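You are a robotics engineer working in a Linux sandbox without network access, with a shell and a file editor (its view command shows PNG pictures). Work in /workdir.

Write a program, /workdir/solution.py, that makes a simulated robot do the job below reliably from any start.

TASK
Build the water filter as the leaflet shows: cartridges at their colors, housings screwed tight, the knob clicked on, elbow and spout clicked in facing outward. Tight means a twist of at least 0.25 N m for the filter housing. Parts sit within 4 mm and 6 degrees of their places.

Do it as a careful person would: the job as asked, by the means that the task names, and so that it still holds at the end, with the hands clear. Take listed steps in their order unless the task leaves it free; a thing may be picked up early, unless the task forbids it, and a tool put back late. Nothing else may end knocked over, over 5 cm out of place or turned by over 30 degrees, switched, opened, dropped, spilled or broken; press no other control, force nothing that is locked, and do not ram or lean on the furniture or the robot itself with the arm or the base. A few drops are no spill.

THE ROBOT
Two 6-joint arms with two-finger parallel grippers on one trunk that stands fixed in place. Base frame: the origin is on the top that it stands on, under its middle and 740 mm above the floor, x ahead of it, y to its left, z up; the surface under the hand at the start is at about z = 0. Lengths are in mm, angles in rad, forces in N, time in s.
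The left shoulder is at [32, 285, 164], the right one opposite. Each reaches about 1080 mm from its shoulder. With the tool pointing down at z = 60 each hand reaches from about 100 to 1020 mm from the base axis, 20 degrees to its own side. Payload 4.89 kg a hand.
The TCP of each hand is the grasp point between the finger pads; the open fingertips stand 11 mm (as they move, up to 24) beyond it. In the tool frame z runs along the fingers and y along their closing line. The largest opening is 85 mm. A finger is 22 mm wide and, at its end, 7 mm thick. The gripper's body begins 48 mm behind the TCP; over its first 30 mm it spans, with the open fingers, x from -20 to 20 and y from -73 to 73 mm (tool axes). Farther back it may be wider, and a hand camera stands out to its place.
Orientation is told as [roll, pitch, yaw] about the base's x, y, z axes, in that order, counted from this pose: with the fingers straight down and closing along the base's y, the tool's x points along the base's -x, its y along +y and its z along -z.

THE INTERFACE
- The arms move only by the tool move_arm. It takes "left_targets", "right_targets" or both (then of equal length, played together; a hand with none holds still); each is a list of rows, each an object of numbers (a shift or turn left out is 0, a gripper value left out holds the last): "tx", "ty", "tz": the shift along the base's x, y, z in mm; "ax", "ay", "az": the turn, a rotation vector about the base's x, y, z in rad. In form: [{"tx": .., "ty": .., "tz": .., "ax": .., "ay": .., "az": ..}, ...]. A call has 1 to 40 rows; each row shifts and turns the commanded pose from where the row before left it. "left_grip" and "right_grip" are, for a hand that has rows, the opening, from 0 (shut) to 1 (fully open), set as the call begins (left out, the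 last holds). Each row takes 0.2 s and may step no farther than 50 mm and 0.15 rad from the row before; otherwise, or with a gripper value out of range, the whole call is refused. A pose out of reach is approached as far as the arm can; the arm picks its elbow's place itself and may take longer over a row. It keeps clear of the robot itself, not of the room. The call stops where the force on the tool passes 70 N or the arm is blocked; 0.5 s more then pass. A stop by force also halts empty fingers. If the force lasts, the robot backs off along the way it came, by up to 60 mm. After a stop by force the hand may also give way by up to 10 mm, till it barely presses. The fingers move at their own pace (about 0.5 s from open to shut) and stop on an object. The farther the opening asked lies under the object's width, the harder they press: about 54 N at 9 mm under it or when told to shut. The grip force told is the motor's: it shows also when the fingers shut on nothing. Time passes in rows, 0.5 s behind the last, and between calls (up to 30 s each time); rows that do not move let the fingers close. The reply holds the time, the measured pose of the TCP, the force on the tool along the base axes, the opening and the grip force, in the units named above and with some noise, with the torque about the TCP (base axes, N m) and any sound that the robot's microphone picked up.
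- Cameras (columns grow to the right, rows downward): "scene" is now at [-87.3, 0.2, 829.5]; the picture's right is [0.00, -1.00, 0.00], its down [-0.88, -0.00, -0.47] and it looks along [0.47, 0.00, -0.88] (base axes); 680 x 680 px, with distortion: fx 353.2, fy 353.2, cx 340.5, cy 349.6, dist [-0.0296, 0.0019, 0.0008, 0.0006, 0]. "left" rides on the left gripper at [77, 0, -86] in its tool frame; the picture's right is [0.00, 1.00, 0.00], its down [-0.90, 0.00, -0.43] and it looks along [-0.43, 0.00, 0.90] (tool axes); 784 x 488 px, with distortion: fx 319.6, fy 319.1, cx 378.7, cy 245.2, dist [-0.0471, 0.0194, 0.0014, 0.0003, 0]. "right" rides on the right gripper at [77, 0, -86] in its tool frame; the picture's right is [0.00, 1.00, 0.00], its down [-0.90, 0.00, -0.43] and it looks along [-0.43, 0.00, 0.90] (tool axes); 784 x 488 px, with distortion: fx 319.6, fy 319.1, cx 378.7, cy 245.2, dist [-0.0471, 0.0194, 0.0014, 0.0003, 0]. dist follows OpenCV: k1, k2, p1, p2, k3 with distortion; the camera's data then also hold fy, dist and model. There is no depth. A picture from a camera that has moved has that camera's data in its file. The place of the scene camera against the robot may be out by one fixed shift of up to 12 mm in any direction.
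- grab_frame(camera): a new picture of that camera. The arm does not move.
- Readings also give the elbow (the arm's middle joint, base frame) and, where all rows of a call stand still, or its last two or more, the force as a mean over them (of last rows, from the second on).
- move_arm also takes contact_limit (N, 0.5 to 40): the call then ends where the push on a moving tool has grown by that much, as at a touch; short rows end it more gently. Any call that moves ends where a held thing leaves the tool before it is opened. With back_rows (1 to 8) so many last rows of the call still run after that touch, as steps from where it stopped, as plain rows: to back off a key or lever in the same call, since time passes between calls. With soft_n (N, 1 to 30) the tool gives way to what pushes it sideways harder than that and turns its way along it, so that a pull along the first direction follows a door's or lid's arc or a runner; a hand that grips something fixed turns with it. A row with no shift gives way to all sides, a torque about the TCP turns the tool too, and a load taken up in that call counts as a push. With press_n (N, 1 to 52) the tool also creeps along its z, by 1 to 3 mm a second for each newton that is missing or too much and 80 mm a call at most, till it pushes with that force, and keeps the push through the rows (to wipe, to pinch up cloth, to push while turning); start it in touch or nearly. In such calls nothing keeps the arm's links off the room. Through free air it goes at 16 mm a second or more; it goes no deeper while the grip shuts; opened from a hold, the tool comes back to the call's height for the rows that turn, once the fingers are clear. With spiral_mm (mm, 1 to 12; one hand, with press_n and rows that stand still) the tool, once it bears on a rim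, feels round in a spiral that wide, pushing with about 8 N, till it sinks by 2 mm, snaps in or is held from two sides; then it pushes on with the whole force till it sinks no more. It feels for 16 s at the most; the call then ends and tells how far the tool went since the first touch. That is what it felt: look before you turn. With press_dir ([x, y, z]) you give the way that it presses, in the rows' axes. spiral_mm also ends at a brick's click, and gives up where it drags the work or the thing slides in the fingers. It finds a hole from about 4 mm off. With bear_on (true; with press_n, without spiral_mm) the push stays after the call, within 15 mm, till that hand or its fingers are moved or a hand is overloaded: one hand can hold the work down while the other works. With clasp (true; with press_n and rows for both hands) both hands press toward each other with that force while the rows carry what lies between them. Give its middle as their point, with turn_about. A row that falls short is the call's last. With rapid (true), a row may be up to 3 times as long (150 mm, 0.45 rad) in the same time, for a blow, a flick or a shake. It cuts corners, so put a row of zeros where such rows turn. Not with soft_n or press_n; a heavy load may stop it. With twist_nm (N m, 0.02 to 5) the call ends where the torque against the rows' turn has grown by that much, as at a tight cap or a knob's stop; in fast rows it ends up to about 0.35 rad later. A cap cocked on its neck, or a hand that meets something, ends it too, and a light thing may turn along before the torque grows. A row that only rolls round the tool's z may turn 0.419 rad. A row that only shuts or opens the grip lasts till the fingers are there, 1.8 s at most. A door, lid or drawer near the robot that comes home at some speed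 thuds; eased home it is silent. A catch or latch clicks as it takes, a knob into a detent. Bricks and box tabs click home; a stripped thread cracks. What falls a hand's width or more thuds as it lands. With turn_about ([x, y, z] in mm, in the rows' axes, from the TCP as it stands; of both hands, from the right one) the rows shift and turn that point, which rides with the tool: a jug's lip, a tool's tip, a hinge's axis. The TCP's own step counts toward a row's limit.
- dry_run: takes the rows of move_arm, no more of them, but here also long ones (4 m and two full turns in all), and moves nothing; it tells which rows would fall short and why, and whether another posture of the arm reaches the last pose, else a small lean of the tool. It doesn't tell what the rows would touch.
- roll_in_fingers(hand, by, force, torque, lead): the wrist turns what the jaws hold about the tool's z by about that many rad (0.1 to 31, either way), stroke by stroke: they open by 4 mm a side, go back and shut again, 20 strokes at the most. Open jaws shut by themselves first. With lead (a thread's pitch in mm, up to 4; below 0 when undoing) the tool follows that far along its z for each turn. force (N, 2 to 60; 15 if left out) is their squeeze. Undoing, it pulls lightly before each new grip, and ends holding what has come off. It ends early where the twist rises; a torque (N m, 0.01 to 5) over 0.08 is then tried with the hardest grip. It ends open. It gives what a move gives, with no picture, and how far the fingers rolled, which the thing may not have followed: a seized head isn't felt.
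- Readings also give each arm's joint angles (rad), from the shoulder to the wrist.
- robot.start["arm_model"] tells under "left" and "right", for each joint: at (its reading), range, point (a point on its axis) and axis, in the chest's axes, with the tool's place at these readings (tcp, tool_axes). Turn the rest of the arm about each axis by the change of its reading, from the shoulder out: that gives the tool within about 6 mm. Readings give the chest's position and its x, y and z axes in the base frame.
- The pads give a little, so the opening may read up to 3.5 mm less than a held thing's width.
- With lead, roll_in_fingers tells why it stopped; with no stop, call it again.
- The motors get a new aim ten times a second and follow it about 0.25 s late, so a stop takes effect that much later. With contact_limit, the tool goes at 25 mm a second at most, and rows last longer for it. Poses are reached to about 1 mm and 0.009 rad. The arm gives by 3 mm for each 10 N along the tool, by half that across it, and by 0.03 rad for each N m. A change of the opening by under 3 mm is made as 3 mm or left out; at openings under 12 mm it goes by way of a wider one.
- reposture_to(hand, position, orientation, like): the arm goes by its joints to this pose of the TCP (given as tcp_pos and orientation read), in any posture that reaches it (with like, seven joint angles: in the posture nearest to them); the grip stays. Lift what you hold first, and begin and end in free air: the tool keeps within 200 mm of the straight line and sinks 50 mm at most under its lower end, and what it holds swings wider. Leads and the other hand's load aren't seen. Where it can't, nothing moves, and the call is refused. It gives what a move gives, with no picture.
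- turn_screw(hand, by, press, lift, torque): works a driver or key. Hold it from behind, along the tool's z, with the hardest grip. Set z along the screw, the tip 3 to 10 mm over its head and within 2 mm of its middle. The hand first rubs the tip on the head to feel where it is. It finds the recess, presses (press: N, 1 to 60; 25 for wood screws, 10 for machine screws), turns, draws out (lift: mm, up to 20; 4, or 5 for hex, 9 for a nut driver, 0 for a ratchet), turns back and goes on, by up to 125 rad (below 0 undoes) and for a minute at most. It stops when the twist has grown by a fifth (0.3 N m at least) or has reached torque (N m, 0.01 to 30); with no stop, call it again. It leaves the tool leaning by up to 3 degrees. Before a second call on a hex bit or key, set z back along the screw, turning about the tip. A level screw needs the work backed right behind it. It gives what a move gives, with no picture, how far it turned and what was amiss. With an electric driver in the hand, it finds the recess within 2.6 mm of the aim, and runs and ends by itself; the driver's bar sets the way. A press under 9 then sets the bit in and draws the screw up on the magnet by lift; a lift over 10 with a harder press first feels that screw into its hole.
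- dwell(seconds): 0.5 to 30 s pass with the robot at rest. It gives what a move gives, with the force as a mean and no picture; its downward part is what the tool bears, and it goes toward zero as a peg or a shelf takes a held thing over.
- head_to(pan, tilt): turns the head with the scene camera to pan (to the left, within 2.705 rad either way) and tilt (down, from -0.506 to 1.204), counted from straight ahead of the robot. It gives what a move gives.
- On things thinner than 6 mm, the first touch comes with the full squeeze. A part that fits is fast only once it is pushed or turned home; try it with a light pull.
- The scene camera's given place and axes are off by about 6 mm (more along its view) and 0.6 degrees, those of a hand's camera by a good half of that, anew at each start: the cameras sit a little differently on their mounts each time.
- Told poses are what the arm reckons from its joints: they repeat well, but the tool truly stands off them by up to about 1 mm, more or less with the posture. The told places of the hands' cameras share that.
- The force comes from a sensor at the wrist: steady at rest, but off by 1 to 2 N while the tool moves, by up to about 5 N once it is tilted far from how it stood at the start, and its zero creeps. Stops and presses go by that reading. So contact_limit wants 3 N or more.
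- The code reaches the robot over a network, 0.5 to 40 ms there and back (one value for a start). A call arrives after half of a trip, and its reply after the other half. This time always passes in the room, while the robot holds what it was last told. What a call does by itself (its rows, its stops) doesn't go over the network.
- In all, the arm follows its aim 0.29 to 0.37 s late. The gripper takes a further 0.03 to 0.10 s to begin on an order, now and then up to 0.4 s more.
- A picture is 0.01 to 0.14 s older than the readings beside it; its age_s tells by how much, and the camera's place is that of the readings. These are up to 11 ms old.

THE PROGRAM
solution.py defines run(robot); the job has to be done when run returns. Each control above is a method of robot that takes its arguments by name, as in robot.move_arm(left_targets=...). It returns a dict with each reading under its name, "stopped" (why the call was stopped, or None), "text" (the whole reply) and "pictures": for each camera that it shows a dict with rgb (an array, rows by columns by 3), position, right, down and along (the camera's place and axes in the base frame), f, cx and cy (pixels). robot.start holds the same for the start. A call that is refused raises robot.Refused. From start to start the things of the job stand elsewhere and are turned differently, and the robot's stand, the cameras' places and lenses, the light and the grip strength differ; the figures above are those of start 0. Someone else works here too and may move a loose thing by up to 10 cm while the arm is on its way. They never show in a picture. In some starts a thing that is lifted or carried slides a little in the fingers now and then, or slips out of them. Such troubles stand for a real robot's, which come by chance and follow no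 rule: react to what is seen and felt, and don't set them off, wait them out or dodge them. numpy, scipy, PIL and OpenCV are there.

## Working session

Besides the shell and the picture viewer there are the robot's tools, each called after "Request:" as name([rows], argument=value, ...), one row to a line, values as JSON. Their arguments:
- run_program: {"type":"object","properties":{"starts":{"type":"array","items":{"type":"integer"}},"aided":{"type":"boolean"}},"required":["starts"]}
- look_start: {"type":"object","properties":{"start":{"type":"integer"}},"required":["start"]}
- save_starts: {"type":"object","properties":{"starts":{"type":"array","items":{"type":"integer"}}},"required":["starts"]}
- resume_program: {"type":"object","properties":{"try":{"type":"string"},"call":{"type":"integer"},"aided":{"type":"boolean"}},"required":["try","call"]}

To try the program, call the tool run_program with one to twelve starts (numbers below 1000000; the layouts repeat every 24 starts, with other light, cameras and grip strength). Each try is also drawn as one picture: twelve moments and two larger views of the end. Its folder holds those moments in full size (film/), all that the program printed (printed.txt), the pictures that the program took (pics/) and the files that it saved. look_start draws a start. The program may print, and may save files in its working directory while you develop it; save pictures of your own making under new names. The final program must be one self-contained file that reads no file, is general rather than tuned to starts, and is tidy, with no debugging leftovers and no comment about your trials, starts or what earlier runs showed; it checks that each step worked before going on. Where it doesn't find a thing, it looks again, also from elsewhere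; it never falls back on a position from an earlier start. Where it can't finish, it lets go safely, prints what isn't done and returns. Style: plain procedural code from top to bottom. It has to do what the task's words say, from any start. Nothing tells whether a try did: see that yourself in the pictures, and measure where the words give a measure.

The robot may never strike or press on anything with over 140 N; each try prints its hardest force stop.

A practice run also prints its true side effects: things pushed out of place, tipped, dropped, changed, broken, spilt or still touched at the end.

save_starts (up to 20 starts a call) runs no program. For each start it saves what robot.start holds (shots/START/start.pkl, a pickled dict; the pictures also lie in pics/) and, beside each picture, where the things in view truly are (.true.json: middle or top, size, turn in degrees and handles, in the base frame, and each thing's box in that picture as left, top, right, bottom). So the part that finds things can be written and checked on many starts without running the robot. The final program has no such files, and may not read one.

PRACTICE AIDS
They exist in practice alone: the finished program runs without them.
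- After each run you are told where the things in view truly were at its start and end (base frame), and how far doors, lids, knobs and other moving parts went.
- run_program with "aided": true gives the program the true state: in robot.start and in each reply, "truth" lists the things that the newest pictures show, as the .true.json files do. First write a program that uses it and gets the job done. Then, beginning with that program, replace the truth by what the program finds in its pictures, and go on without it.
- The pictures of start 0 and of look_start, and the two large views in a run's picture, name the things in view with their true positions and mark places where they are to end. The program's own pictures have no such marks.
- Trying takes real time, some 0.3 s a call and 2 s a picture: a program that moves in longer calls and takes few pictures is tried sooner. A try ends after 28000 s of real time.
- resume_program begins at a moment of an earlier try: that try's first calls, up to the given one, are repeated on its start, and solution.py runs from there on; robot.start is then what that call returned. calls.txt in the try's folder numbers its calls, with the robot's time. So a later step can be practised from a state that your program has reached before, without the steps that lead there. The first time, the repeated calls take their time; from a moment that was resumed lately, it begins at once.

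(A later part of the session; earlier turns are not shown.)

```bash
cd /workdir; cat src/70_grasps.py
```

```text
# ---------------------------------------------------------------- choosing how to take a part and where to put it

def new_hold(point, width, leans=(0,), turns=None, tilt=0.0, cost=0.0, gap=18.0, squeeze=11.0, wall=0.0):
    """A way to hold a part: the point of it between the pads, and its width there.

    The tool leans from the part's axis (tilted for a piece that lies across it) and stands round it by
    the given angles, by any if there are none. The fingers open by the gap and shut by the squeeze.
    With wall, their very tips pinch a wall that is so far from the point.
    """
    return dict(frame=pose(point) @ pitch(tilt), width=width, leans=leans, turns=turns, cost=cost,
                opening=width + gap, shut=max(width - squeeze, 0), wall=wall)


RING_WALL, PAD_HALF, PAD_DEPTH = 23.3, 11.0, 13.0
LEANS = (0, 0.35, 0.6, 0.8, 1.0, 1.2, 1.4, 1.57, 1.8, 2.05, 2.35)
SQUARE = (np.pi / 2, -np.pi / 2)
# The holds by which parts are brought to the base.
GRIPS = {"elbow": [new_hold((9.7, 0, 33), 40, LEANS[2:], SQUARE)],
         "ring": [new_hold((0, 0, 2.5), 7.3, gap=12.7, wall=RING_WALL)],
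         "housing": [new_hold((0, 0, 99), 53.6, LEANS)],
         "knob": [new_hold((0, 0, 16.5), 26.8, LEANS)],
         "spout": [new_hold((0, 0, 55), 16.8, LEANS[3:]), new_hold((0, 0, 72), 16.8, LEANS[3:], cost=1)]}
GRIPS.update({kind: [new_hold((0, 0, 71), 36.4, LEANS, squeeze=9)] for kind in CARTRIDGES})
# Further holds that will do to move a part out of a tight spot.
SPARE_GRIPS = {"elbow": [new_hold((0, 0, 22.5), 45, LEANS[3:], SQUARE, np.pi / 2, 1, gap=14),
                         new_hold((0, 0, 13), 22, LEANS[6:9], cost=2, gap=14)],
               "ring": [new_hold((0, 0, 2.5), 6, (-0.4, 0, 0.4, 0.8, 1.2), cost=1, gap=14, wall=RING_WALL + 0.5)],
               "housing": [new_hold((0, 0, height), 51.6, LEANS[3:], cost=1) for height in (38, 70)],
               "spout": [new_hold((0, 0, 34), 16.8, LEANS[5:], cost=1, gap=12),
                         new_hold((0, 0, 108), 8, LEANS[5:], cost=2, gap=14),
                         new_hold((33, 0, 156), 8, LEANS[5:], SQUARE, np.pi / 2, 3, gap=14)]}
SPARE_GRIPS.update({kind: [new_hold((0, 0, 45), 35.8, LEANS[3:], cost=1, squeeze=9)] for kind in CARTRIDGES})
# The holds from above on parts that stand on the base.
TOP_GRIPS = {"elbow": new_hold((0, 0, 33), 22, turns=(0,)), "housing": new_hold((0, 0, 104), 53.6),
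             "spout": new_hold((-3, 0, 106), 8, turns=(0,), gap=20)}
# The heights over the table at which a part's foot first meets the base or what is on it, is let go, and ends.
SEATS = {"elbow": (SOCKET_TOP, 35.5, 32), "ring": (PEG_TOP, 60.8, DECK), "housing": (140, 44.5, 35),
         "knob": (STEM_TOP, 32.5, DECK), "spout": (SOCKET_TOP, 35.5, 32)}
SEATS.update({kind: (PEG_TOP, 50, 50) for kind in CARTRIDGES})
HOVER, STAND_OFF, LIFT, DRAG_SLACK = 8.0, 90.0, 35.0, 9.0
LEAST_ROOM, GOOD_ROOM, BEST_MERIT, FAIR_MERIT = 2.0, 7.0, 8.6, 7.0


def rest_under(job, ring):
    """The rest that a ring lies flat on, or None."""
    for rest in things_like(job, "rest"):
        along, across, height = (inverse(rest["pose"]) @ ring["pose"])[:3, 3]
        if abs(along) < 105 and abs(across) < 11 and height > 9 and not ring["leans"]:
            return rest
    return None


def grasps(job, thing, hold):
    """The tool poses that take a thing by a hold, and how awkward each is."""
    frame, tip = thing["pose"] @ hold["frame"], fingertip(hold["width"])
    turns = circle(16) - heading(frame[:3, 0]) if hold["turns"] is None else hold["turns"]
    if abs(frame[2, 2]) < 0.7:
        upward = heading(frame[2, :3])
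        turns = [upward for turn in turns if abs(wrapped(turn - upward)) < 0.35][:1]
    if hold["wall"] and rest_under(job, thing):
        # A ring overhangs its rest, and is pinched where it lies on it.
        turns = heading(rest_under(job, thing)["pose"][:3, 0]) - heading(frame[:3, 0]) + circle(2)
    turn, lean, flip = np.array(list(itertools.product(turns, hold["leans"], circle(2)))).reshape(-1, 3).T
    if not len(turn):
        return np.zeros((0, 4, 4)), turn
    if hold["wall"]:
        tools = frame @ spin(turn) @ pose((hold["wall"], 0, 0)) @ pitch(lean) @ DOWN @ spin(flip + np.pi / 2)
        steep = tools[:, 2, 2] < -0.85
        return backed(tools[steep], tip - 1.5), 20 * (1 + tools[steep, 2, 2])

    # A thin part is held near the pads' lower corner, which has to stay over the table.
    tools, height = frame @ spin(turn) @ pitch(lean) @ DOWN @ spin(flip), frame[2, 3] - 1.5
    across, along = np.abs(tools[:, 2, 0]) + 1e-6, np.abs(tools[:, 2, 2]) + 1e-6
    inset = np.minimum(height / 2 / across, PAD_HALF)
    depth = np.minimum((height - inset * across) / along, PAD_DEPTH)
    tools = tools @ pose(np.c_[(PAD_HALF - inset) * np.sign(tools[:, 2, 0]), 0 * depth, depth - tip])
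    costs = hold["cost"] + 6 * (1 + tools[:, 2, 2]) + 2.5 * ((flip == 0) & (lean > 0.5))
    return tools[tools[:, 2, 2] < -0.33], costs[tools[:, 2, 2] < -0.33]


def room_along(job, hand, stations, opening, load=NO_LOAD, skip=()):
    """The least room on short ways. Each station holds one tool pose for each way."""
    joints = joints_for(hand, np.stack(stations, axis=1))
    smooth = np.all(np.abs(np.diff(joints, axis=1)) < 1.2, axis=(1, 2))
    rooms = np.full(len(joints), -FAR)
    each = room(job, hand, joints[smooth].reshape(-1, 6), opening, load, skip, at_table=True)
    rooms[smooth] = each.reshape(-1, len(stations)).min(axis=1)
    return rooms


def room_to_take(job, hand, thing, tools, hold):
    """The room for coming to tool poses along the fingers, and for lifting from there."""
    # The fingertips feel the last of their way round a ring's wall.
    tools = backed(tools, 0 if not hold["wall"] else 6 if thing["leans"] else 16)
    stations = [backed(tools, distance) for distance in (STAND_OFF, 55, 25, 0)]
    return np.minimum(room_along(job, hand, stations, hold["opening"], skip=[thing] if hold["wall"] else []),
                      room_along(job, hand, [tools, raised(tools, LIFT)], hold["width"], skip=[thing]))


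def merit_of(rooms, costs):
    return np.where(rooms < LEAST_ROOM, -np.inf, np.minimum(rooms, GOOD_ROOM) + 0.05 * rooms - costs)


def miss_costs(job, tools):
    """What tool poses cost for being like those that have failed before."""
    return np.array([5.0 * sum(apart(tool, miss) < 20 for miss in job["misses"]) for tool in tools])


def seats_at(job, kind, site):
    """Where a part may be let go at a site on the base: its poses, their costs, and from how high it is lowered."""
    first_touch, height, _ = SEATS[kind]
    turns = wrapped(circle(24))
    costs = np.zeros(len(turns))
    if kind in FACING:
        turns, costs = turns + FACING[kind], 0.8 * np.abs(turns)
    return dict(poses=job["base"]["pose"] @ pose(site + (height,)) @ spin(turns), costs=costs,
                rise=first_touch + HOVER - height)


def place_merits(job, hand, held, places):
    """How good each of the places is for a part that lies so in the hand."""
    tools, opening = places["poses"] @ inverse(held["in hand"]), held["hold"]["opening"]
    load = load_spheres(held)
    # Only what stands out from a part's axis could meet its neighbours; a ring is let go close beside the peg.
    outer = load[length(carried(inverse(held["in hand"]), load[:, :3])[:, :2]) > 30]
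    skip = [job["base"]] if held["kind"] == "ring" else []
    rooms = room_along(job, hand, [tools], opening, outer, skip)
    fit = (rooms >= LEAST_ROOM) & (tools[:, 2, 2] < 0.1)
    leaving = [backed(tools[fit], distance) for distance in (0, 30, 60, STAND_OFF)]
    coming = [raised(tools[fit], places["rise"] + height) for height in (0, LIFT)]
    rooms[~fit] = -FAR
    rooms[fit] = np.minimum.reduce([rooms[fit], room_along(job, hand, leaving, opening, skip=skip),
                                    room_along(job, hand, coming, held["hold"]["width"], load, skip) + 4])
    return merit_of(rooms, places["costs"] + 6 * (1 + tools[:, 2, 2]))


def picks_of(job, things, holds):
    """All ways to take one of the things by one of the holds, the best first."""
    picks = []
    for hand, thing, hold in itertools.product(SIDE, things, holds):
        tools, costs = grasps(job, thing, hold)
        costs += miss_costs(job, tools)
        merits = merit_of(room_to_take(job, hand, thing, tools, hold), costs - SIDE[hand] * thing["pose"][1, 3] / 400)
        picks += [dict(merit=merit, hand=hand, thing=thing, hold=hold, tool=tool)
                  for merit, tool in zip(merits, tools) if merit > -np.inf]
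    return sorted(picks, key=lambda pick: -pick["merit"])


def as_held(pick):
    return dict(pick["thing"], hold=pick["hold"], **{"in hand": inverse(pick["tool"]) @ pick["thing"]["pose"]})


def plan_move(job, picks, places):
    """The best of the picks for bringing its part to one of the places (or None), and the merit of both.

    The places keep their merits, for parts that lie alike in the hand.
    """
    best, plan, weighed = -np.inf, None, places.setdefault("weighed", {})
    for pick in picks:
        if pick["merit"] + BEST_MERIT < best:
            break
        held = as_held(pick)
        lie = held["in hand"][:3]
        alike = pick["hand"], *lie[:, 2].round(1), *lie[:, 3].round(-1), *lie[:, 0].round(1) * (held["kind"] in FACING)
        if alike not in weighed:
            weighed[alike] = place_merits(job, pick["hand"], held, places).max()
        if pick["merit"] + weighed[alike] > best:
            best, plan = pick["merit"] + weighed[alike], pick
    return plan, best


def free_places(job, kind, now=None):
    """Poses in which a part could rest on clear spots of the table, or at a pinch be set down as it is now."""
    spots = table_grid((200, -440), (560, 441), 20).reshape(-1, 3)
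    clearance = gaps_to(job["things"], np.insert(spots + 15 * UP, 3, 0, axis=1), far=130.0)
    merits, poses, costs = clearance - 0.08 * length(spots - (380, 0, 0)), [], []
    ways = [(way, 0.0) for way in (RESTING[kind][-1:] if kind == "ring" else RESTING[kind][:2])]
    if now is not None:
        ways.append((raised(now, -heights_of(new_thing(kind, now))[0]), 8.0))
    for _ in range(3):
        spot = spots[np.argmax(merits)]
        merits[length(spots - spot) < 150] = -np.inf
        for way, cost in ways:
            centred = shifted(way, carried(way, middle_of(SHAPES[kind]))[0] * (-1, -1, 0))
            poses += list(pose(spot) @ spin(circle(8)) @ centred)
            costs += [cost] * 8
    return dict(poses=np.array(poses), costs=np.array(costs), rise=20.0)


def better_places(job, later, kind, seats):
    """Free places, each costing what it lacks for bringing a part from there to the seats when the job is as later."""
    places = free_places(job, kind)
    for i, place in enumerate(places["poses"]):
        picks = picks_of(later, [new_thing(kind, place)], GRIPS[kind])
        places["costs"][i] = 2 * BEST_MERIT - plan_move(later, picks, seats)[1]
    return places


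def drags_of(job, ring):
    """Short clear shifts along a ring's rest, or over the table, after which it can well be pinched."""
    rest, others, drags = rest_under(job, ring), besides(job["things"], ring), []
    flat = levelled(ring["pose"], ring["pose"][2, 3] if rest else 0)
    rim = np.insert(skin(ring["solids"], 8)[0], 3, 1.0, axis=1)
    for way in heading(rest["pose"][:3, 0]) + circle(2) if rest else circle(8):
        shifts = []
        for shift in np.outer(range(30, 190, 15), (np.cos(way), np.sin(way), 0)):
            there = new_thing("ring", shifted(flat, shift))
            if gaps_to(besides(others, rest), spheres_in(there["pose"], rim)).min() < 3 or rest_under(job, there) is not rest:
                break
            if len(shifts) < 2 and picks_of(dict(job, things=others), [there], GRIPS["ring"]):
                shifts.append(shift)
        drags += shifts[-1:]
    return drags


def plan_drag(job, rings):
    """The hand, the ring, the pose of shut fingertips inside it and its shift, for the best way to drag one.

    A corner of the fingertips leads, and it is their lowest point, so that they do not ride up on the ring.
    """
    lean, way, side, flip = np.array(list(itertools.product(np.arange(5) * 0.12, np.arange(5) * np.pi / 8, (-1, 1), circle(2)))).T
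    leaning = spin(0.6 * side) @ pose(turn=lean[:, None] * np.c_[np.sin(side * way), np.cos(side * way), 0 * way])
    plans = []
    for ring, hand in itertools.product(rings, SIDE):
        rest = rest_under(job, ring)
        middles = pose(ring["pose"][:3, 3] * (1, 1, rest is not None) + np.outer(1 + 13 * lean, UP))
        for shift in drags_of(job, ring):
            tools = backed(middles @ spin(heading(shift)) @ leaning @ spin(flip) @ DOWN, fingertip(0))
            ends = shifted(tools, shift + DRAG_SLACK * unit(shift))
            stations = [backed(tools, STAND_OFF), backed(tools, 45), tools, shifted(tools, shift / 2), ends, backed(ends, STAND_OFF)]
            costs = 15 * lean + length(shift) / 100 + miss_costs(job, tools)
            merits = merit_of(room_along(job, hand, stations, 0, skip=[ring, rest]), costs)
            plans.append((merits.max(), hand, ring, tools[np.argmax(merits)], shift))
    merit, *plan = max(plans, key=lambda plan: plan[0], default=[-np.inf])
    if merit == -np.inf:
        raise RuntimeError("no hand gets at a ring")
    return plan


def plan_stroke(job, hold, turn):
    """The hand and tool pose that turn the newest part on the base farthest toward a turn, and how far."""
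    part, without = newest_part(job), with_parts(job, job["parts"][:-1])
    angles = np.linspace(0, turn, int(abs(turn) / 0.25) + 2)
    swept = (part["pose"] @ spin(angles) @ inverse(part["pose"]))[:, None] @ grasps(job, part, hold)[0]
    strokes = []
    for hand in SIDE:
        stations = [backed(swept, distance).reshape(-1, 4, 4) for distance in (0, 45, STAND_OFF)]
        rooms = room_along(without, hand, stations, hold["opening"]).reshape(swept.shape[:2])
        rooms[1:][np.abs(np.diff(joints_for(hand, swept)[..., 5], axis=0)) > 1] = -FAR
        costs = 2 * (hand != job["working hand"]) - 6 * np.abs(angles)[:, None] + miss_costs(job, swept[0])
        merits = merit_of(np.minimum.accumulate(rooms), costs)
        far, start = np.unravel_index(np.argmax(merits), merits.shape)
        strokes.append((merits.max(), hand, swept[0, start], angles[far]))
    merit, *stroke = max(strokes, key=lambda stroke: stroke[0])
    if merit == -np.inf:
        raise RuntimeError("no hand gets at the %s from above" % part["kind"])
    return stroke
```

```bash
cd /workdir; cat src/80_handling.py
```

```text
# ---------------------------------------------------------------- taking parts and putting them down

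# Where a part is tried in turn: along and across the view of the hand's camera, which tells distance least well.
ASIDE = [(0, 0), (0, 0), (1.5, 0), (-1.5, 0), (3, 0), (-3, 0), (0.8, 1.4), (-0.8, -1.4), (0.8, -1.4), (-0.8, 1.4),
         (4.5, 0), (-4.5, 0)]


def feel_way(job, hand, goal, step=1.2, limit=5):
    """Goes slowly toward a pose until something is touched. Tells how far short of it the tool is."""
    move(job, hand, [goal], step, contact_limit=limit)
    log("  feel", (tool_now(job, hand) - goal)[:3, 3], job["reading"][hand + "_force"], (job["reading"]["stopped"] or "")[:40])
    return length((tool_now(job, hand) - goal)[:3, 3])


def come_near(job, hand, tool, opening):
    """Brings a hand before a tool pose. If there is no way, that pose is shunned from now on and False is told."""
    grip(job, hand, opening)
    try:
        travel(job, hand, backed(tool, STAND_OFF))
    except NoWay:
        log("  no way", hand, tool[:3, 3])
        job["misses"] += [tool, tool]
        return False
    return True


def let_go(job, hand, opening):
    grip(job, hand, opening)
    job["held"][hand] = None
    go_straight(job, hand, backed(job["aim"][hand], STAND_OFF), within=5)


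def grasp_like(job, thing, hold, tool):
    """The tool pose for a hold that is like one planned before the thing was measured anew; None if none is."""
    tools = [other for other in grasps(job, thing, hold)[0] if apart(other, tool) < 15]
    return min(tools, key=lambda other: apart(other, tool), default=None)


def skim(job, hand, tool, clearance):
    """Touches what a ring lies on, and raises the fingertips just clear of it. Tells how much too high they are."""
    go_straight(job, hand, backed(tool, 8), within=0.8)
    short = feel_way(job, hand, backed(tool, -5), 0.4, 3.5) - 5
    go_straight(job, hand, raised(tool_now(job, hand), clearance), within=0.35)
    return short


def close_on(job, hand, kind, hold, tool):
    """Comes to a tool pose along the fingers and shuts them on a part."""
    if hold["wall"]:
        short = skim(job, hand, tool, 0.9)
    else:
        go_straight(job, hand, backed(tool, 32), within=0.8)
        short = feel_way(job, hand, tool, 3)
    if short > 3:
        raise RuntimeError("something is in the way to the " + kind)
    width = grip(job, hand, hold["shut"])
    log("  closed", kind, width, job["reading"][hand + "_finger_force"])
    if abs(width - hold["width"]) > 3.5:
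        raise RuntimeError("the fingers missed the " + kind)


def drag_ring(job, rings):
    """Draws a ring that cannot be pinched to a better spot, with shut fingertips inside it."""
    hand, ring, tool, shift = plan_drag(job, rings)
    ring["handled"] = True
    log("drag", hand, ring["pose"][:3, 3], shift, tool[:3, 2])
    if not come_near(job, hand, tool, 0):
        return
    planned = ring["pose"][:3, 3] * (1, 1, 0)
    locate(job, look(job, hand, wide=True), ring)
    if skim(job, hand, shifted(tool, ring["pose"][:3, 3] * (1, 1, 0) - planned), 1.4) > 3:
        raise RuntimeError("something is in the way to the ring")
    end = shifted(job["aim"][hand], shift)
    if feel_way(job, hand, shifted(end, DRAG_SLACK * unit(shift)), 3) > 3:
        raise RuntimeError("something is in the way of the ring")
    go_straight(job, hand, end)
    flat = levelled(ring["pose"], ring["pose"][2, 3] if rest_under(job, ring) else 0)
    ring.update(pose=shifted(flat, shift), leans=False)
    let_go(job, hand, 0)


def fetch(job, things, holds, places):
    """Takes up the one of the things that can best be brought to one of the places. Gives the hand."""
    for _ in range(7):
        pick = plan_move(job, picks_of(job, things, holds), places)[0]
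        if pick is None and holds[0]["wall"]:
            drag_ring(job, things)
            continue
        if pick is None:
            break
        hand, thing, hold = pick["hand"], pick["thing"], pick["hold"]
        thing["handled"] = True
        log("fetch", thing["kind"], hand, thing["pose"][:3, 3], "lie", as_held(pick)["in hand"][:3, 2], "merit", round(pick["merit"], 1))
        if not come_near(job, hand, pick["tool"], hold["opening"]):
            continue
        locate(job, look(job, hand, wide=True), thing)
        tool = grasp_like(job, thing, hold, pick["tool"])
        if tool is not None and room_to_take(job, hand, thing, tool[None], hold)[0] > 0.5:
            job["misses"].append(tool)
            close_on(job, hand, thing["kind"], hold, tool)
            if feel_way(job, hand, raised(tool, LIFT), 5, 8) > 3:
                raise RuntimeError("the %s does not come up" % thing["kind"])
            job["misses"].pop()
            thing.update(as_held(dict(pick, tool=tool)), leans=False)
            job["held"][hand], job["things"] = thing, besides(job["things"], thing)
            return hand
    raise RuntimeError("there is no way to take the " + things[0]["kind"])


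def still_holds(job, hand):
    held = job["held"][hand]
    return held is not None and abs(job["reading"][hand + "_gripper_width"] - held["hold"]["width"]) < 4


def carry_over(job, hand, places):
    """Carries the held part over the best of the places that there is a way to, and gives that place."""
    held = job["held"][hand]
    merits = place_merits(job, hand, held, places)
    for place in places["poses"][np.argsort(-merits)[:min(5, np.sum(merits > -np.inf))]]:
        try:
            travel(job, hand, raised(place, places["rise"] + LIFT) @ inverse(held["in hand"]))
        except NoWay:
            log("  no way", hand, place[:3, 3])
            continue
        if not still_holds(job, hand):
            raise RuntimeError("the %s has slipped out" % held["kind"])
        return place
    raise RuntimeError("there is no room to put down the " + held["kind"])


def put_on_table(job, hand, places):
    held, place = job["held"][hand], carry_over(job, hand, places)
    locate_in_hand(job, hand, look(job, hand)[0])
    feel_way(job, hand, raised(place, 12) @ inverse(held["in hand"]), 4)
    feel_way(job, hand, raised(place, -3) @ inverse(held["in hand"]), 0.7, 3.5)
    held["pose"] = place
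    job["things"].append(held)
    let_go(job, hand, held["hold"]["opening"])


def line_up(job, hand, site, height, aside=(0, 0, 0)):
    """Holds the part upright over a site, its foot at a height. False if that is not near where it is."""
    held = job["held"][hand]
    for _ in range(4):
        locate_in_hand(job, hand, look(job, hand)[0])
        seat = levelled(held["pose"], held["pose"][2, 3])
        seat[:2, 3] = (carried(job["base"]["pose"], (*site, 0))[0] + aside)[:2]
        if apart(seat @ inverse(held["in hand"]), tool_now(job, hand)) > 15:
            return False
        seat[2, 3] = height
        miss = apart(seat, held["pose"])
        log("  line up", (seat - held["pose"])[:3, 3])
        go_straight(job, hand, seat @ inverse(held["in hand"]), within=0.5, step=8)
        if miss < (1.2 if held["kind"] == "ring" else 2.5):
            break
    return True


def lower(job, hand, depth, limit):
    """Lowers the held part gently, and follows where a chamfer leads it. Tells whether it got so deep."""
    height = job["aim"][hand][2, 3] - depth
    for _ in range(4):
        before = job["aim"][hand]
        if feel_way(job, hand, raised(before, height - before[2, 3]), 1.0, limit) < 2.5:
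            return True
        if length((tool_now(job, hand) - before)[:2, 3]) < 0.6:
            break
    return False


def put_on_base(job, hand, site):
    """Lowers the held part to its site. Where it meets a rim, it is raised and tried a little to one side."""
    held = job["held"][hand]
    kind, (first_touch, height, _) = held["kind"], SEATS[held["kind"]]
    carry_over(job, hand, seats_at(job, kind, site))
    for along_view, across_view in ASIDE:
        closing = job["aim"][hand][:3, 1]
        if not line_up(job, hand, site, first_touch + HOVER, along_view * np.cross(UP, closing) + across_view * closing):
            carry_over(job, hand, seats_at(job, kind, site))
            continue
        hover = job["aim"][hand]
        if lower(job, hand, first_touch + HOVER - height, 14 if kind in FACING else 8):
            if kind != "ring" or line_up(job, hand, site, height):
                break
        go_straight(job, hand, hover, step=5)
    else:
        raise RuntimeError("the %s does not go into its place" % kind)
    add_part(job, held, site)
    let_go(job, hand, 13 if kind == "ring" else held["hold"]["opening"])


def get_clear(job):
    """Puts down what the working hand holds, opens it and draws it back from whatever it is at."""
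    hand = job["working hand"]
    if still_holds(job, hand):
        try:
            feel_way(job, hand, raised(tool_now(job, hand), 20), 4, 15)
            held = job["held"][hand]
            put_on_table(job, hand, free_places(job, held["kind"], tool_now(job, hand) @ held["in hand"]))
        except (RuntimeError, job["robot"].Refused):
            feel_way(job, hand, raised(tool_now(job, hand), -tool_now(job, hand)[2, 3]), 2)
    job["held"][hand] = None
    grip(job, hand, min(job["reading"][hand + "_gripper_width"] + 14, FULL_OPENING))
    for _ in range(3):
        if room(job, hand, joints_now(job, hand)[None], job["opening"][hand])[0] < 25 and tool_now(job, hand)[2, 3] < 200:
            feel_way(job, hand, backed(tool_now(job, hand), 30), 5, 15)
```

```bash
cd /workdir; cat src/90_steps.py; cat dev/shim.py; cat dev/x8.py; cat dev/mk.sh
```

```text
# ---------------------------------------------------------------- fastening the parts

TIGHT_TWIST, LEAST_TWIST = 0.6, 0.42


def come_over(job, hold, turn=0.0):
    """Brings a hand over the newest part and measures that. Gives the hand, its pose for the hold and how far it can turn."""
    for _ in range(5):
        hand, tool, reach = plan_stroke(job, hold, turn)
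        if not come_near(job, hand, tool, hold["opening"]):
            continue
        inspect(job, hand)
        tool = grasp_like(job, newest_part(job), hold, tool)
        if tool is not None:
            return hand, tool, reach
    raise RuntimeError("no hand comes over the %s" % job["parts"][-1][0])


def turn_part(job, hand, angle, step, **options):
    """Turns the hand with the newest part about that part's axis. Tells why it was stopped, if it was."""
    axes, before = newest_part(job)["pose"], tool_now(job, hand)
    angles = np.linspace(0, angle, int(abs(angle) / step) + 2)
    goals = axes @ spin(np.r_[angles[1:], angle, angle]) @ inverse(axes) @ job["aim"][hand]
    stopped = move(job, hand, goals, **options)
    reseat(job, job["parts"][-1][1] @ spin(turn_between(before, tool_now(job, hand))[2]))
    log("  turn", round(angle, 2), (tool_now(job, hand) - before)[:3, 3], job["reading"][hand + "_force"], job["reading"][hand + "_torque"], (stopped or "")[:40])
    return stopped


def touch_top(job):
    """Sets shut fingertips on the top of the newest part. Gives the hand and how far the TCP is over the part's foot."""
    top = bounds(SHAPES[job["parts"][-1][0]])[1][2]
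    hand, tool, _ = come_over(job, new_hold((0, 0, top + PAD_DEPTH), 0, gap=0))
    go_straight(job, hand, backed(tool, 14), within=0.8)
    feel_way(job, hand, backed(tool, -14), 0.8)
    return hand, top + fingertip(0)


def settle_ring(job):
    """Looks whether the newest ring lies flat round its boss. If not, fingertips spread it off the boss's top and press it down."""
    for presses in itertools.count():
        found = inspect(job, job["working hand"])
        if found[2, 3] < DECK + 7 and found[2, 2] > np.cos(0.17):
            return
        if presses == 6:
            raise RuntimeError("a ring does not lie flat")
        # The part's x is taken toward its low side, and the fingers close along that.
        reseat(job, pose(job["parts"][-1][1][:3, 3], (0, 0, heading(found[:3, 2]))))
        low_side = (job["base"]["pose"] @ job["parts"][-1][1])[:3, 0]
        hand, tool, _ = come_over(job, new_hold((0, 0, 50), 44, turns=SQUARE[:1], gap=0))
        over_boss = raised(tool, BOSS_TOP + 1 + fingertip(22) - tool[2, 3])
        if found[2, 3] + RING_WALL * length(found[:2, 2]) > BOSS_TOP - 2:
            grip(job, hand, 16)
            go_straight(job, hand, raised(over_boss, 25), within=0.6)
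            feel_way(job, hand, over_boss)
            grip(job, hand, 31)
        beside_boss = shifted(over_boss, 0.7 * low_side)
        go_straight(job, hand, raised(beside_boss, 15), within=0.4)
        grip(job, hand, 44)
        feel_way(job, hand, raised(beside_boss, DECK + 6 + fingertip(44) - beside_boss[2, 3]), limit=20)
        let_go(job, hand, 52)


def facing_error(job):
    kind, seat = job["parts"][-1]
    return wrapped(FACING[kind] - heading(seat[:3, 0]))


def turn_outward(job):
    kind = job["parts"][-1][0]
    hold = TOP_GRIPS[kind]
    for _ in range(6):
        hand, tool, reach = come_over(job, hold, facing_error(job))
        log("facing", round(57.3 * facing_error(job), 1), round(57.3 * reach))
        if abs(facing_error(job)) < 0.03:
            return
        close_on(job, hand, kind, hold, tool)
        turn_part(job, hand, np.clip(facing_error(job), -abs(reach) - 0.05, abs(reach) + 0.05), 0.1, twist_nm=0.3)
        let_go(job, hand, hold["opening"])
    raise RuntimeError("the %s does not turn outward" % kind)


def click_in(job):
    """Turns the newest part outward if it has a facing, and presses it ever harder until it is heard to snap."""
    kind = job["parts"][-1][0]
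    if kind in FACING:
        turn_outward(job)
    if kind == "spout":
        hand, tool, _ = come_over(job, TOP_GRIPS[kind])
        close_on(job, hand, kind, TOP_GRIPS[kind], tool)
        over_foot = tool[2, 3] - job["parts"][-1][1][2, 3]
    else:
        hand, over_foot = touch_top(job)
    for force in 20, 35, 50:
        move(job, hand, [job["aim"][hand]] * 10, press_n=force)
        snapped = "heard: snap" in job["reading"]["text"]
        foot = tool_now(job, hand)[2, 3] - over_foot
        log("press", force, snapped, round(foot, 2), job["reading"][hand + "_force"])
        if snapped:
            break
    let_go(job, hand, TOP_GRIPS[kind]["opening"] if kind == "spout" else 0)
    if not snapped and foot > SEATS[kind][2] + 0.8:
        raise RuntimeError("the %s does not click in" % kind)
    reseat(job, levelled(job["parts"][-1][1], SEATS[kind][2]))
    inspect(job, hand)
    if kind in FACING and abs(facing_error(job)) > 0.09:
        print("The %s faces %.0f degrees aside." % (kind, np.degrees(facing_error(job))))


def screw_stroke(job, turn):
    """Turns the housing as far as one hold allows, pressing lightly. Tells whether its twist rose."""
    hold = TOP_GRIPS["housing"]
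    hand, tool, reach = come_over(job, hold, turn)
    close_on(job, hand, "housing", hold, tool)
    stopped = turn_part(job, hand, reach, 0.1, press_n=8, twist_nm=0.15 if turn < 0 else 1.0)
    seat = job["parts"][-1][1]
    height = seat[2, 3] + tool_now(job, hand)[2, 3] - tool[2, 3]
    reseat(job, levelled(seat, np.clip(height, SEATS["housing"][2], SEATS["housing"][1])))
    let_go(job, hand, hold["opening"])
    return bool(stopped)


def screw_tight(job):
    """Screws the housing down clockwise, makes sure that it is at the deck, and tightens it in small steps."""
    for _ in range(14):
        if screw_stroke(job, -6.0):
            hand, over_foot = touch_top(job)
            foot = tool_now(job, hand)[2, 3] - over_foot
            log("housing foot", round(foot, 2))
            let_go(job, hand, 0)
            reseat(job, levelled(job["parts"][-1][1], foot))
            if foot < SEATS["housing"][2] + 2.5:
                break
            # It has caught askew.
            screw_stroke(job, 3.0)
    else:
        raise RuntimeError("the housing does not screw down")
    hold = TOP_GRIPS["housing"]
    hand, tool, reach = come_over(job, hold, -0.8)
    at_rest, twist = job["reading"][hand + "_torque"][2], 0.0
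    close_on(job, hand, "housing", hold, tool)
    for _ in range(int(-reach / 0.02)):
        turn_part(job, hand, -0.02, 0.03, press_n=16)
        twist = max(twist, job["reading"][hand + "_torque"][2] - at_rest)
        if twist > TIGHT_TWIST:
            break
    let_go(job, hand, hold["opening"])
    if twist < LEAST_TWIST:
        raise RuntimeError("the housing does not get tight")


# ---------------------------------------------------------------- the job

STEPS = ([("elbow", INLET)] + [("ring", boss) for boss in BOSSES] + list(zip(CARTRIDGES, BOSSES))
         + [("housing", boss) for boss in BOSSES] + [("knob", STEM), ("spout", OUTLET)])


def count_in(job):
    """Counts the next part as put on the base if it is found at its site."""
    for kind, site in STEPS[len(job["parts"]):][:1]:
        for thing in things_like(job, kind):
            found = inverse(job["base"]["pose"]) @ thing["pose"]
            aside = length(found[:2, 3] - site)
            if aside < 15 if kind == "ring" else aside < 4 and found[2, 2] > 0.99 and found[2, 3] < SEATS[kind][1] + 4:
                log("count in", kind)
                return add_part(job, thing, site)


def clear_up(job):
    """Puts the parts that lean or lie on something else on clear spots, the highest first, and looks again."""
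    leaners = sorted((thing for thing in job["things"] if thing["leans"]), key=lambda thing: -centre_of(thing)[2])
    for thing in leaners:
        kind = thing["kind"]
        holds, places = GRIPS[kind] + SPARE_GRIPS.get(kind, []), free_places(job, kind, thing["pose"])
        if kind == "ring" or plan_move(job, picks_of(job, [thing], holds), places)[0]:
            log("clear up", kind)
            put_on_table(job, fetch(job, [thing], holds, places), places)
    if any(thing["handled"] for thing in leaners):
        survey(job)


def make_way(job):
    """Moves each part to a better spot now that could not be brought well to the base when its turn comes."""
    parts, gone = list(job["parts"]), []
    for kind, site in STEPS[len(parts):]:
        later = with_parts(job, parts, gone)
        things, seats = things_like(later, kind), seats_at(later, kind, site)
        pick, merit = plan_move(later, picks_of(later, things, GRIPS[kind]), seats)
        gone.append(pick and pick["thing"])
        if merit < FAIR_MERIT and kind != "ring":
            holds, places = GRIPS[kind] + SPARE_GRIPS.get(kind, []), better_places(job, later, kind, seats)
            if plan_move(job, picks_of(job, things, holds), places)[1] > merit + 3:
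                log("shift", kind, merit)
                hand = fetch(job, things, holds, places)
                gone[-1] = job["held"][hand]
                put_on_table(job, hand, places)
        parts.append((kind, pose(site + (SEATS[kind][2],)) @ spin(FACING.get(kind, 0))))


def new_job(robot):
    job = dict(robot=robot, reading=robot.start, things=[], base=new_thing("base"), parts=[], calibrated=False, surveys=0,
               misses=[], mounts={camera: pose() for camera in ("scene", *SIDE)}, tints={}, held=dict.fromkeys(SIDE))
    job["opening"] = {hand: robot.start[hand + "_gripper_width"] for hand in SIDE}
    job["aim"] = {hand: tool_now(job, hand) for hand in SIDE}
    # Until the table has been seen: where there may be walls and the leaflet.
    job["walls"] = [new_thing("walls", solids=[block("", (775, -2000, -100), (2000, 2000, 2000)),
                                               block("", (-500, 640, -100), (2000, 2000, 2000)),
                                               block("", (600, -400, 0), (800, 400, 270))])]
    job["self margin"], job["working hand"] = 10, "left"
    return job


def run(robot):
    job, done, troubles = new_job(robot), 0, []
    watch(job)
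    while STEPS[done:] and troubles.count(done) < 6 and len(troubles) < 12:
        try:
            survey(job)
            if len(job["parts"]) == done:
                count_in(job)
            clear_up(job)
            make_way(job)
            for kind, site in STEPS[done:]:
                log("== step", done, kind, job["reading"]["t"])
                if len(job["parts"]) == done:
                    hand = fetch(job, things_like(job, kind), GRIPS[kind], seats_at(job, kind, site))
                    put_on_base(job, hand, site)
                if kind == "ring":
                    settle_ring(job)
                elif kind in CARTRIDGES:
                    inspect(job, job["working hand"])
                elif kind == "housing":
                    screw_tight(job)
                else:
                    click_in(job)
                done += 1
        except (RuntimeError, robot.Refused) as trouble:
            troubles.append(done)
            print("Trouble: %s. Looking again." % trouble)
            log("TROUBLE", trouble, "|", job["reading"].get("stopped"), tool_now(job, job["working hand"])[:3, 3])
            try:
                get_clear(job)
            except (RuntimeError, robot.Refused) as trouble:
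                print("Trouble: %s." % trouble)
    for hand in job["working hand"], OTHER[job["working hand"]]:
        try:
            park(job, hand)
        except (RuntimeError, robot.Refused) as trouble:
            print("The %s arm stays where it is: %s." % (hand, trouble))
    print("Not done: " + ", ".join(kind for kind, _ in STEPS[done:]) if STEPS[done:] else "The filter is built.")


np.set_printoptions(precision=2, suppress=True, linewidth=250)
import pickle, time
DEV = dict(calls=0, truth={}, t0=time.time())
def log(*a):
    with open('log.txt', 'a') as f: print('%4d' % DEV['calls'], *a, file=f)
    if DEV.get('job') and str(a[0]).startswith(('== step', 'TROUBLE', 'fetch')):
        pickle.dump({k: v for k, v in DEV['job'].items() if k not in ('robot', 'reading')}, open('job%d.pkl' % DEV['calls'], 'wb'))
class Watched:
    def __init__(s, r): s.r = r; s.Refused = r.Refused; s.start = r.start
    def __getattr__(s, n):
        def f(**k):
            DEV['calls'] += 1
            r = getattr(s.r, n)(**k)
            if n == 'grab_frame': DEV.setdefault('seen', []).append((DEV['calls'], r.get('truth') or []))
            if n == 'grab_frame' and r.get('truth') and DEV['job']['parts'] and k['camera'] != 'scene':
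                at = (DEV['job']['base']['pose'] @ DEV['job']['parts'][-1][1])[:2, 3]; w = DEV['job']['parts'][-1][0].split()[-1]
                for t in r['truth']:
                    if w in t['name'] and length(t['centre'][:2] - at) < 40: log('      truth', w, t['centre'], 'tilt', t['tilt'], 'yaw', t['yaw'])
            if n == 'grab_frame':
                p = dict(r['pictures'][k['camera']]); p.pop('rgb')
                with open('frames.pkl', 'ab') as g: pickle.dump(dict(call=DEV['calls'], camera=k['camera'], pic=p, truth=r.get('truth'), before={a: b for a, b in DEV['job']['reading'].items() if a not in ('pictures', 'truth', 'text', 'arm_model')}, job={a: DEV['job'][a] for a in ('mounts', 'tints', 'parts', 'held', 'base')}, things=[(t['kind'], t['pose']) for t in DEV['job']['things']]), g)
            if 'heard' in r.get('text', ''): log('   HEARD', r['text'][r['text'].index('heard'):][:60].replace('\n', ' '))
            return r
        return f
def watch(job):
    DEV['job'] = job; job['robot'] = Watched(job['robot'])

# the whole job with deliberate drops
_move = move
def move(job, hand, goals, *a, **k):
    held = job['held'][hand]
    if held is not None and len(goals) > 4 and not k and len(job['parts']) < 12:
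        rng = DEV.setdefault('rng', np.random.default_rng(int(abs(job['base']['pose'][0, 3] * 1000))))
        todo = DEV.setdefault('todo', ['elbow', 'spout', 'ring', 'housing', rng.choice(CARTRIDGES + ['knob'] * 2)])
        if held['kind'] in todo and not DEV.get('calm') and (held['kind'] not in ('ring', 'housing') or rng.uniform() < 0.5):
            todo.remove(held['kind'])
            n = int(rng.uniform(0.1, 1.0) * (len(goals) - 2)) + 1
            _move(job, hand, goals[:n], *a, **k)
            log('DROP', held['kind'], tool_now(job, hand)[:3, 3])
            _move(job, hand, goals[n:n + 2] + [goals[min(n + 1, len(goals) - 1)]] * 5, opening=min(85, job['opening'][hand] + 12))
            DEV['calm'] = True
            return 'dropped'
    return _move(job, hand, goals, *a, **k)
_add_part = add_part
def add_part(*a):
    DEV['calm'] = False
    return _add_part(*a)
cd /workdir; cat src/*.py dev/shim.py $1 > solution.py; python3 -m pyflakes solution.py 2>/dev/null; python3 -c "import ast;ast.parse(open('solution.py').read())"
```

```bash
cd /workdir; cat src/60_looking.py
```

```text
# ---------------------------------------------------------------- looking round

# The loose things, the most striking ones first.
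LOOSE = ["holder", "rest"] + 3 * ["housing"] + CARTRIDGES[::-1] + 3 * ["ring"] + ["elbow", "knob", "spout"]
# Where things may stand that have not been found yet.
UNSEEN = new_thing("unseen", solids=[block("", (160, -700, 0), (800, 700, 120)), block("", (380, -700, 0), (800, 700, 175))])
# For the left hand: points on the table to look at, with the hand's heading; the right hand mirrors them.
SURVEY_VIEWS = [((240, 410), 1.57), ((500, 420), 0.4), ((420, 170), 0.0)]
SECOND_VIEWS = [((300, 540), 0.8), ((620, 380), -0.8), ((330, 270), -1.6), ((230, 30), 0.8)]
CALIBRATION_VIEWS = [(175, -2.2), (260, -0.8), (175, 0.8), (260, 2.2)]
BASE_PLAY = np.array([3, 3, 0.3, 0.001, 0.001, 0.02])
HELD_PLAY = np.array([0.3, 0.3, 1, 0.004, 0.004, 0.1])
SLID_PLAY = np.array([8, 0.4, 10, 0.004, 0.004, 0.004])
PIVOTED_PLAY = np.array([8, 0.4, 10, 0.004, 0.15, 0.004])
SEAT_PLAY = np.array([0.7, 0.7, 2, 0.02, 0.02, 0.2])
FLAT_PLAY = np.array([1, 1, 0.5, 0.005, 0.005, 0.01])
ASKEW_PLAY = np.array([3, 3, 5, 0.25, 0.25, 0])


def take_picture(job, camera):
    return read_picture(job, camera, job["robot"].grab_frame(camera=camera)["pictures"][camera])


def look_down_at(job, hand, point, distance, yaw):
    """A list with one picture of a point, from about this far and with about this heading; empty if there is no way."""
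    tools, costs = [], []
    leans = [(0, 0)] + list(itertools.product((0.25, 0.5), circle(8)))
    for (lean, way), turn, farther in itertools.product(leans, (0, -0.5, 0.5, -1, 1, -2, 2), (0, 60)):
        leaning = pose(point, lean * np.array([np.cos(way), np.sin(way), 0]))
        tools.append(backed(leaning @ spin(yaw + turn) @ DOWN, distance + farther))
        costs.append(2 * lean + abs(turn) + farther / 100)
    rooms = room(job, hand, joints_for(hand, np.array(tools)), job["opening"][hand])
    best = np.argmin(np.array(costs) + 10 * (rooms < 15) + 10 * (rooms < 5))
    if rooms[best] < 5:
        return []
    try:
        travel(job, hand, tools[best])
    except NoWay:
        return []
    return [take_picture(job, hand)]


def look_over_table(job, views):
    """Pictures of the table from both hands. Each survey looks from other sides."""
    pictures, middle = [], np.mean(job["table"], axis=0)[1]
    for hand in job["working hand"], OTHER[job["working hand"]]:
        for (x, y), yaw in views:
            pictures += look_down_at(job, hand, (x, middle + SIDE[hand] * y, 0), 230, SIDE[hand] * (yaw - 0.9 * job["surveys"]))
    return pictures


def look_closely(job, thing):
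    """Pictures of a thing from three sides."""
    middle = centre_of(thing)
    return [picture for yaw in wrapped(circle(3) + 0.8 * job["surveys"])
            for picture in look_down_at(job, "left" if middle[1] > 0 else "right", middle, 170, yaw)]


def calibrate(job, scene):
    """Learns from pictures of the base how the cameras sit on their mounts. Gives the pictures."""
    base, pictures = job["base"], []
    for hand in job["working hand"], OTHER[job["working hand"]]:
        for distance, yaw in CALIBRATION_VIEWS:
            pictures += look_down_at(job, hand, base["pose"][:3, 3] + DECK * UP, distance, SIDE[hand] * yaw)
    views = [(picture, open_pixels(job, picture, [])) for picture in pictures]
    base["pose"] = best_pose(job, views, base, base["pose"][None], np.array([10, 10, 0, 0, 0, 0.03]))
    job["mounts"] = {camera: pose() for camera in job["mounts"]}
    met, count = fit_outline(job, pictures, base, ON_TABLE, cameras=list(SIDE), reaches=(14, 10, 8, 6, 4, 3, 2, 2))
    log("cal", met / (count + 5))
    if len(pictures) < 6 or np.sum(met < 0.25 * count) > 1:
        raise RuntimeError("the pictures of the base disagree")
    fit_outline(job, [scene], base, ON_TABLE / 1e4, cameras=["scene"], reaches=(10, 8, 5, 3, 2, 2))
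    job["calibrated"] = True
    return pictures


def with_prop(things):
    return things + [new_thing("prop", thing["pose"] @ inverse(RESTING["leaflet"][0]))
                     for thing in things if thing["kind"] == "leaflet"]


def still_there(job, pictures, thing, others):
    """Whether the pictures show a thing where it was. If so, it is measured anew."""
    views = best_views(job, [(picture, open_pixels(job, picture, others)) for picture in pictures], thing, 4)
    fitted = dict(thing)
    edges = edge_share(job, [picture for picture, _ in views], fitted, ON_TABLE, others)
    colours = quality(job, views, fitted)[0]
    log("  still", thing["kind"], centre_of(thing), round(colours, 2), round(edges, 2), round(apart(fitted["pose"], thing["pose"]), 1))
    if edges < 0.2 or edges + max(colours, 0) < 0.55:
        return False
    thing.update(fitted)
    return True


def find_all(job, pictures, before):
    """Finds the leaflet, the base and all that is not on it, first where it was before. Gives the kinds that it misses."""
    for picture in pictures:
        mask_robot(job, picture)
    known = [thing for thing in before if still_there(job, pictures, thing, with_prop(besides(before, thing)))]
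    missing, kinds = [], ["leaflet", "base"] + LOOSE
    for kind in [kind for kind, _ in job["parts"]] + [thing["kind"] for thing in known]:
        kinds.remove(kind)
    for kind in kinds:
        wanted = job["base"] if kind == "base" else new_thing(kind)
        thing = find_thing(job, pictures, wanted, with_prop(known))
        if thing is None:
            missing.append(kind)
        else:
            wanted.update(thing)
            known.append(wanted)
    job["things"] = with_prop(known)
    return missing


def set_walls(job, scene):
    """Measures the table; there may be walls close behind it and beside it."""
    job["table"] = low, high = find_table(job, scene)
    job["walls"] = [new_thing("walls", solids=[block("", (high[0] + 20, -2000, -100), (2000, 2000, 2000)),
                                               block("", (-500, high[1] + 90, -100), (2000, 2000, 2000)),
                                               block("", (-500, -2000, -100), (2000, low[1] - 90, 2000))])]


def survey(job):
    """Finds the things: roughly with the scene camera, then with the hands' cameras, and closely what lies anew."""
    before = [thing for thing in job["things"] if job["calibrated"] and thing["kind"] in ["leaflet", "base"] + LOOSE
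              and not thing["handled"]]
    job["things"] = besides(job["things"], UNSEEN) + [UNSEEN]
    for hand in sorted(SIDE, key=lambda hand: -SIDE[hand] * tool_now(job, hand)[1, 3]):
        park(job, hand)
    pictures = [take_picture(job, "scene")]
    set_walls(job, pictures[0])
    missing = find_all(job, pictures, before)
    for views in SURVEY_VIEWS, SECOND_VIEWS:
        job["things"].append(UNSEEN)
        pictures += look_over_table(job, views)
        if not job["calibrated"] and "base" not in missing:
            pictures += calibrate(job, pictures[0])
            set_walls(job, pictures[0])
            before = [job["base"]]
        missing = find_all(job, pictures, before)
        strays = [thing for thing in job["things"] if thing["kind"] in GRIPS and not among(thing, before)
                  and (job["surveys"] or thing["leans"])]
        if strays:
            job["things"].append(UNSEEN)
            pictures += [picture for thing in strays[:4] for picture in look_closely(job, thing)]
            missing = find_all(job, pictures, before)
        if job["calibrated"] and not missing:
            break
    job["surveys"] += 1
    log("survey", missing, [(t["kind"], centre_of(t).round(), t["pose"][2, 2].round(2), t["leans"]) for t in strays])
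    if set(missing) - {"holder", "rest"} or not job["calibrated"]:
        raise RuntimeError("not found: " + ", ".join(missing))


def set_parts(job, parts):
    """Notes which parts are on the base, as pairs of a kind and a pose in the base's frame."""
    job["parts"] = parts
    job["base"]["solids"] = SHAPES["base"] + [solid for kind, seat in parts for solid in moved(SHAPES[kind], seat)]


def add_part(job, thing, site):
    """Notes that a thing has been put at a site on the base."""
    _, highest, lowest = SEATS[thing["kind"]]
    found = inverse(job["base"]["pose"]) @ thing["pose"]
    height = lowest if thing["kind"] == "ring" else np.clip(found[2, 3], lowest, highest)
    set_parts(job, job["parts"] + [(thing["kind"], pose(site + (height,), (0, 0, heading(found[:3, 0]))))])
    job["things"] = besides(job["things"], thing)


def with_parts(job, parts, gone=()):
    """A copy of the job in which these parts are on the base and some loose things are gone."""
    base = dict(job["base"])
    others = [thing for thing in job["things"] if not among(thing, (job["base"], *gone))]
    copy = dict(job, base=base, things=others + [base])
    set_parts(copy, parts)
    return copy


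def look(job, hand, wide=False):
    """A hand's picture; if wide or needed, the scene camera's too. Follows the base, and finds it again if it was moved."""
    pictures = [take_picture(job, camera) for camera in (hand, "scene")[:1 + wide]]
    base, held = job["base"], job["held"][hand]
    others = besides(job["things"], base)
    if held is not None:
        held["pose"] = tool_now(job, hand) @ held["in hand"]
        others.append(held)
    fitted = dict(base, pose=levelled(base["pose"], 0))
    met, count = fit_outline(job, pictures, fitted, BASE_PLAY, reaches=(6, 4, 2, 2), others=others).sum(axis=1)
    log("  base", round(met), count, twist_of(inverse(levelled(base["pose"], 0)) @ fitted["pose"]) * (1, 1, 1, 1e3, 1e3, 1e3))
    if not wide and (met < 0.43 * count or count < 200):
        return look(job, hand, wide=True)
    if count < 60:
        return pictures
    if met < 0.43 * count:
        found = find_thing(job, pictures, base, others)
        fitted = best_by_edges(job, pictures, [fitted, found or fitted], others)
        log("  BASE searched", fitted is found, twist_of(inverse(levelled(base["pose"], 0)) @ fitted["pose"]) * (1, 1, 1, 1e3, 1e3, 1e3))
        if edge_share(job, pictures, fitted, BASE_PLAY, others) < 0.3:
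            raise RuntimeError("the base is not where it was")
    base["pose"] = fitted["pose"]
    return pictures


def edge_share(job, pictures, thing, play, others, axes=None):
    """Fits a thing to the pictures, and tells what share of its outline then lies on edges."""
    met, count = fit_outline(job, pictures, thing, play, axes, reaches=(6, 4, 2, 2), others=others).sum(axis=1)
    return met / (count + 5)


def locate(job, pictures, thing):
    """Measures a loose thing closely, and makes sure that nothing else has left its place."""
    for other in job["things"]:
        if other["kind"] not in LOOSE:
            continue
        others = besides(job["things"], other)
        views = [(picture, open_pixels(job, picture, others)) for picture in pictures]
        if other is thing:
            near = best_pose(job, views, thing, thing["pose"][None], np.array([5, 5, 0, 0, 0, 0.08]), count=150)
            best = best_by_edges(job, pictures, [dict(thing), dict(thing, pose=near)], others)
            thing.update(best_of_look_alikes(job, pictures, best, others))
        colours, seen = quality(job, views, other)
        if other is thing or colours * seen < -0.2 * seen - 100:
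            edges = edge_share(job, pictures, dict(other), ON_TABLE, others)
            log("  locate", other["kind"], other is thing, round(colours, 2), round(seen), round(edges, 2))
            if edges + max(colours, 0) < 0.4:
                raise RuntimeError("the %s is not where it was" % other["kind"])


def locate_in_hand(job, hand, picture):
    """Measures how a part lies in the fingers, where it may have slid."""
    held, tool = job["held"][hand], tool_now(job, hand)
    picture = dict(picture, robot=picture["robot"][length(picture["robot"][:, :3] - tool[:3, 3]) < 100])
    mask_robot(job, picture)
    pads = backed(tool, -PAD_DEPTH)
    choices = [dict(held)]
    for play in SLID_PLAY, PIVOTED_PLAY:
        choices.append(dict(held, pose=best_outline(job, picture, held, play, pads)))
        fit_outline(job, [picture], choices[-1], play / 4, pads, reaches=(4, 3), others=job["things"])
    shares = [edge_share(job, [picture], choice, HELD_PLAY, job["things"], choice["pose"] @ pose(middle_of(held["solids"]) * UP))
              for choice in choices]
    best = np.argmax(np.subtract(shares, (0, 0.05, 0.12)))
    log("  held", np.array(shares), best, twist_of(inverse(pads) @ choices[best]["pose"] @ inverse(held["pose"]) @ pads) * (1, 1, 1, 57, 57, 57))
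    held["pose"] = choices[best]["pose"]
    held["in hand"] = inverse(tool) @ held["pose"]


def newest_part(job):
    kind, seat = job["parts"][-1]
    return new_thing(kind, job["base"]["pose"] @ seat)


def reseat(job, seat):
    set_parts(job, job["parts"][:-1] + [(job["parts"][-1][0], seat)])


def inspect(job, hand):
    """Measures the newest part on the base, notes its heading and gives its pose in the base's frame."""
    pictures = look(job, hand)
    part, (kind, seat) = newest_part(job), job["parts"][-1]
    others, axes = with_parts(job, job["parts"][:-1])["things"], part["pose"]
    choices = [(part, FLAT_PLAY if kind == "ring" else SEAT_PLAY, 0)]
    if kind in FACING:
        choices.append((dict(part, pose=best_outline(job, pictures[0], part, SEAT_PLAY, axes, 1000)), SEAT_PLAY, 0))
    for height in (8, 20) if kind == "ring" else ():
        views = [(picture, picture["free"]) for picture in pictures]
        choices.append((dict(part, pose=best_pose(job, views, part, raised(axes, height)[None], ASKEW_PLAY)), ANY_WAY, 0.08))
    shares = [edge_share(job, pictures, choice, play, others, axes) - doubt for choice, play, doubt in choices]
    log("  inspect", kind, np.array(shares), *[twist_of(inverse(axes) @ t[0]["pose"]) * (1, 1, 1, 57, 57, 57) for t in choices])
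    if max(shares) < 0.25:
        set_parts(job, job["parts"][:-1])
        raise RuntimeError("the %s is not on the base" % kind)
    found = inverse(job["base"]["pose"]) @ choices[np.argmax(shares)][0]["pose"]
    reseat(job, pose(seat[:3, 3], (0, 0, heading(found[:3, 0]))))
    return found
```

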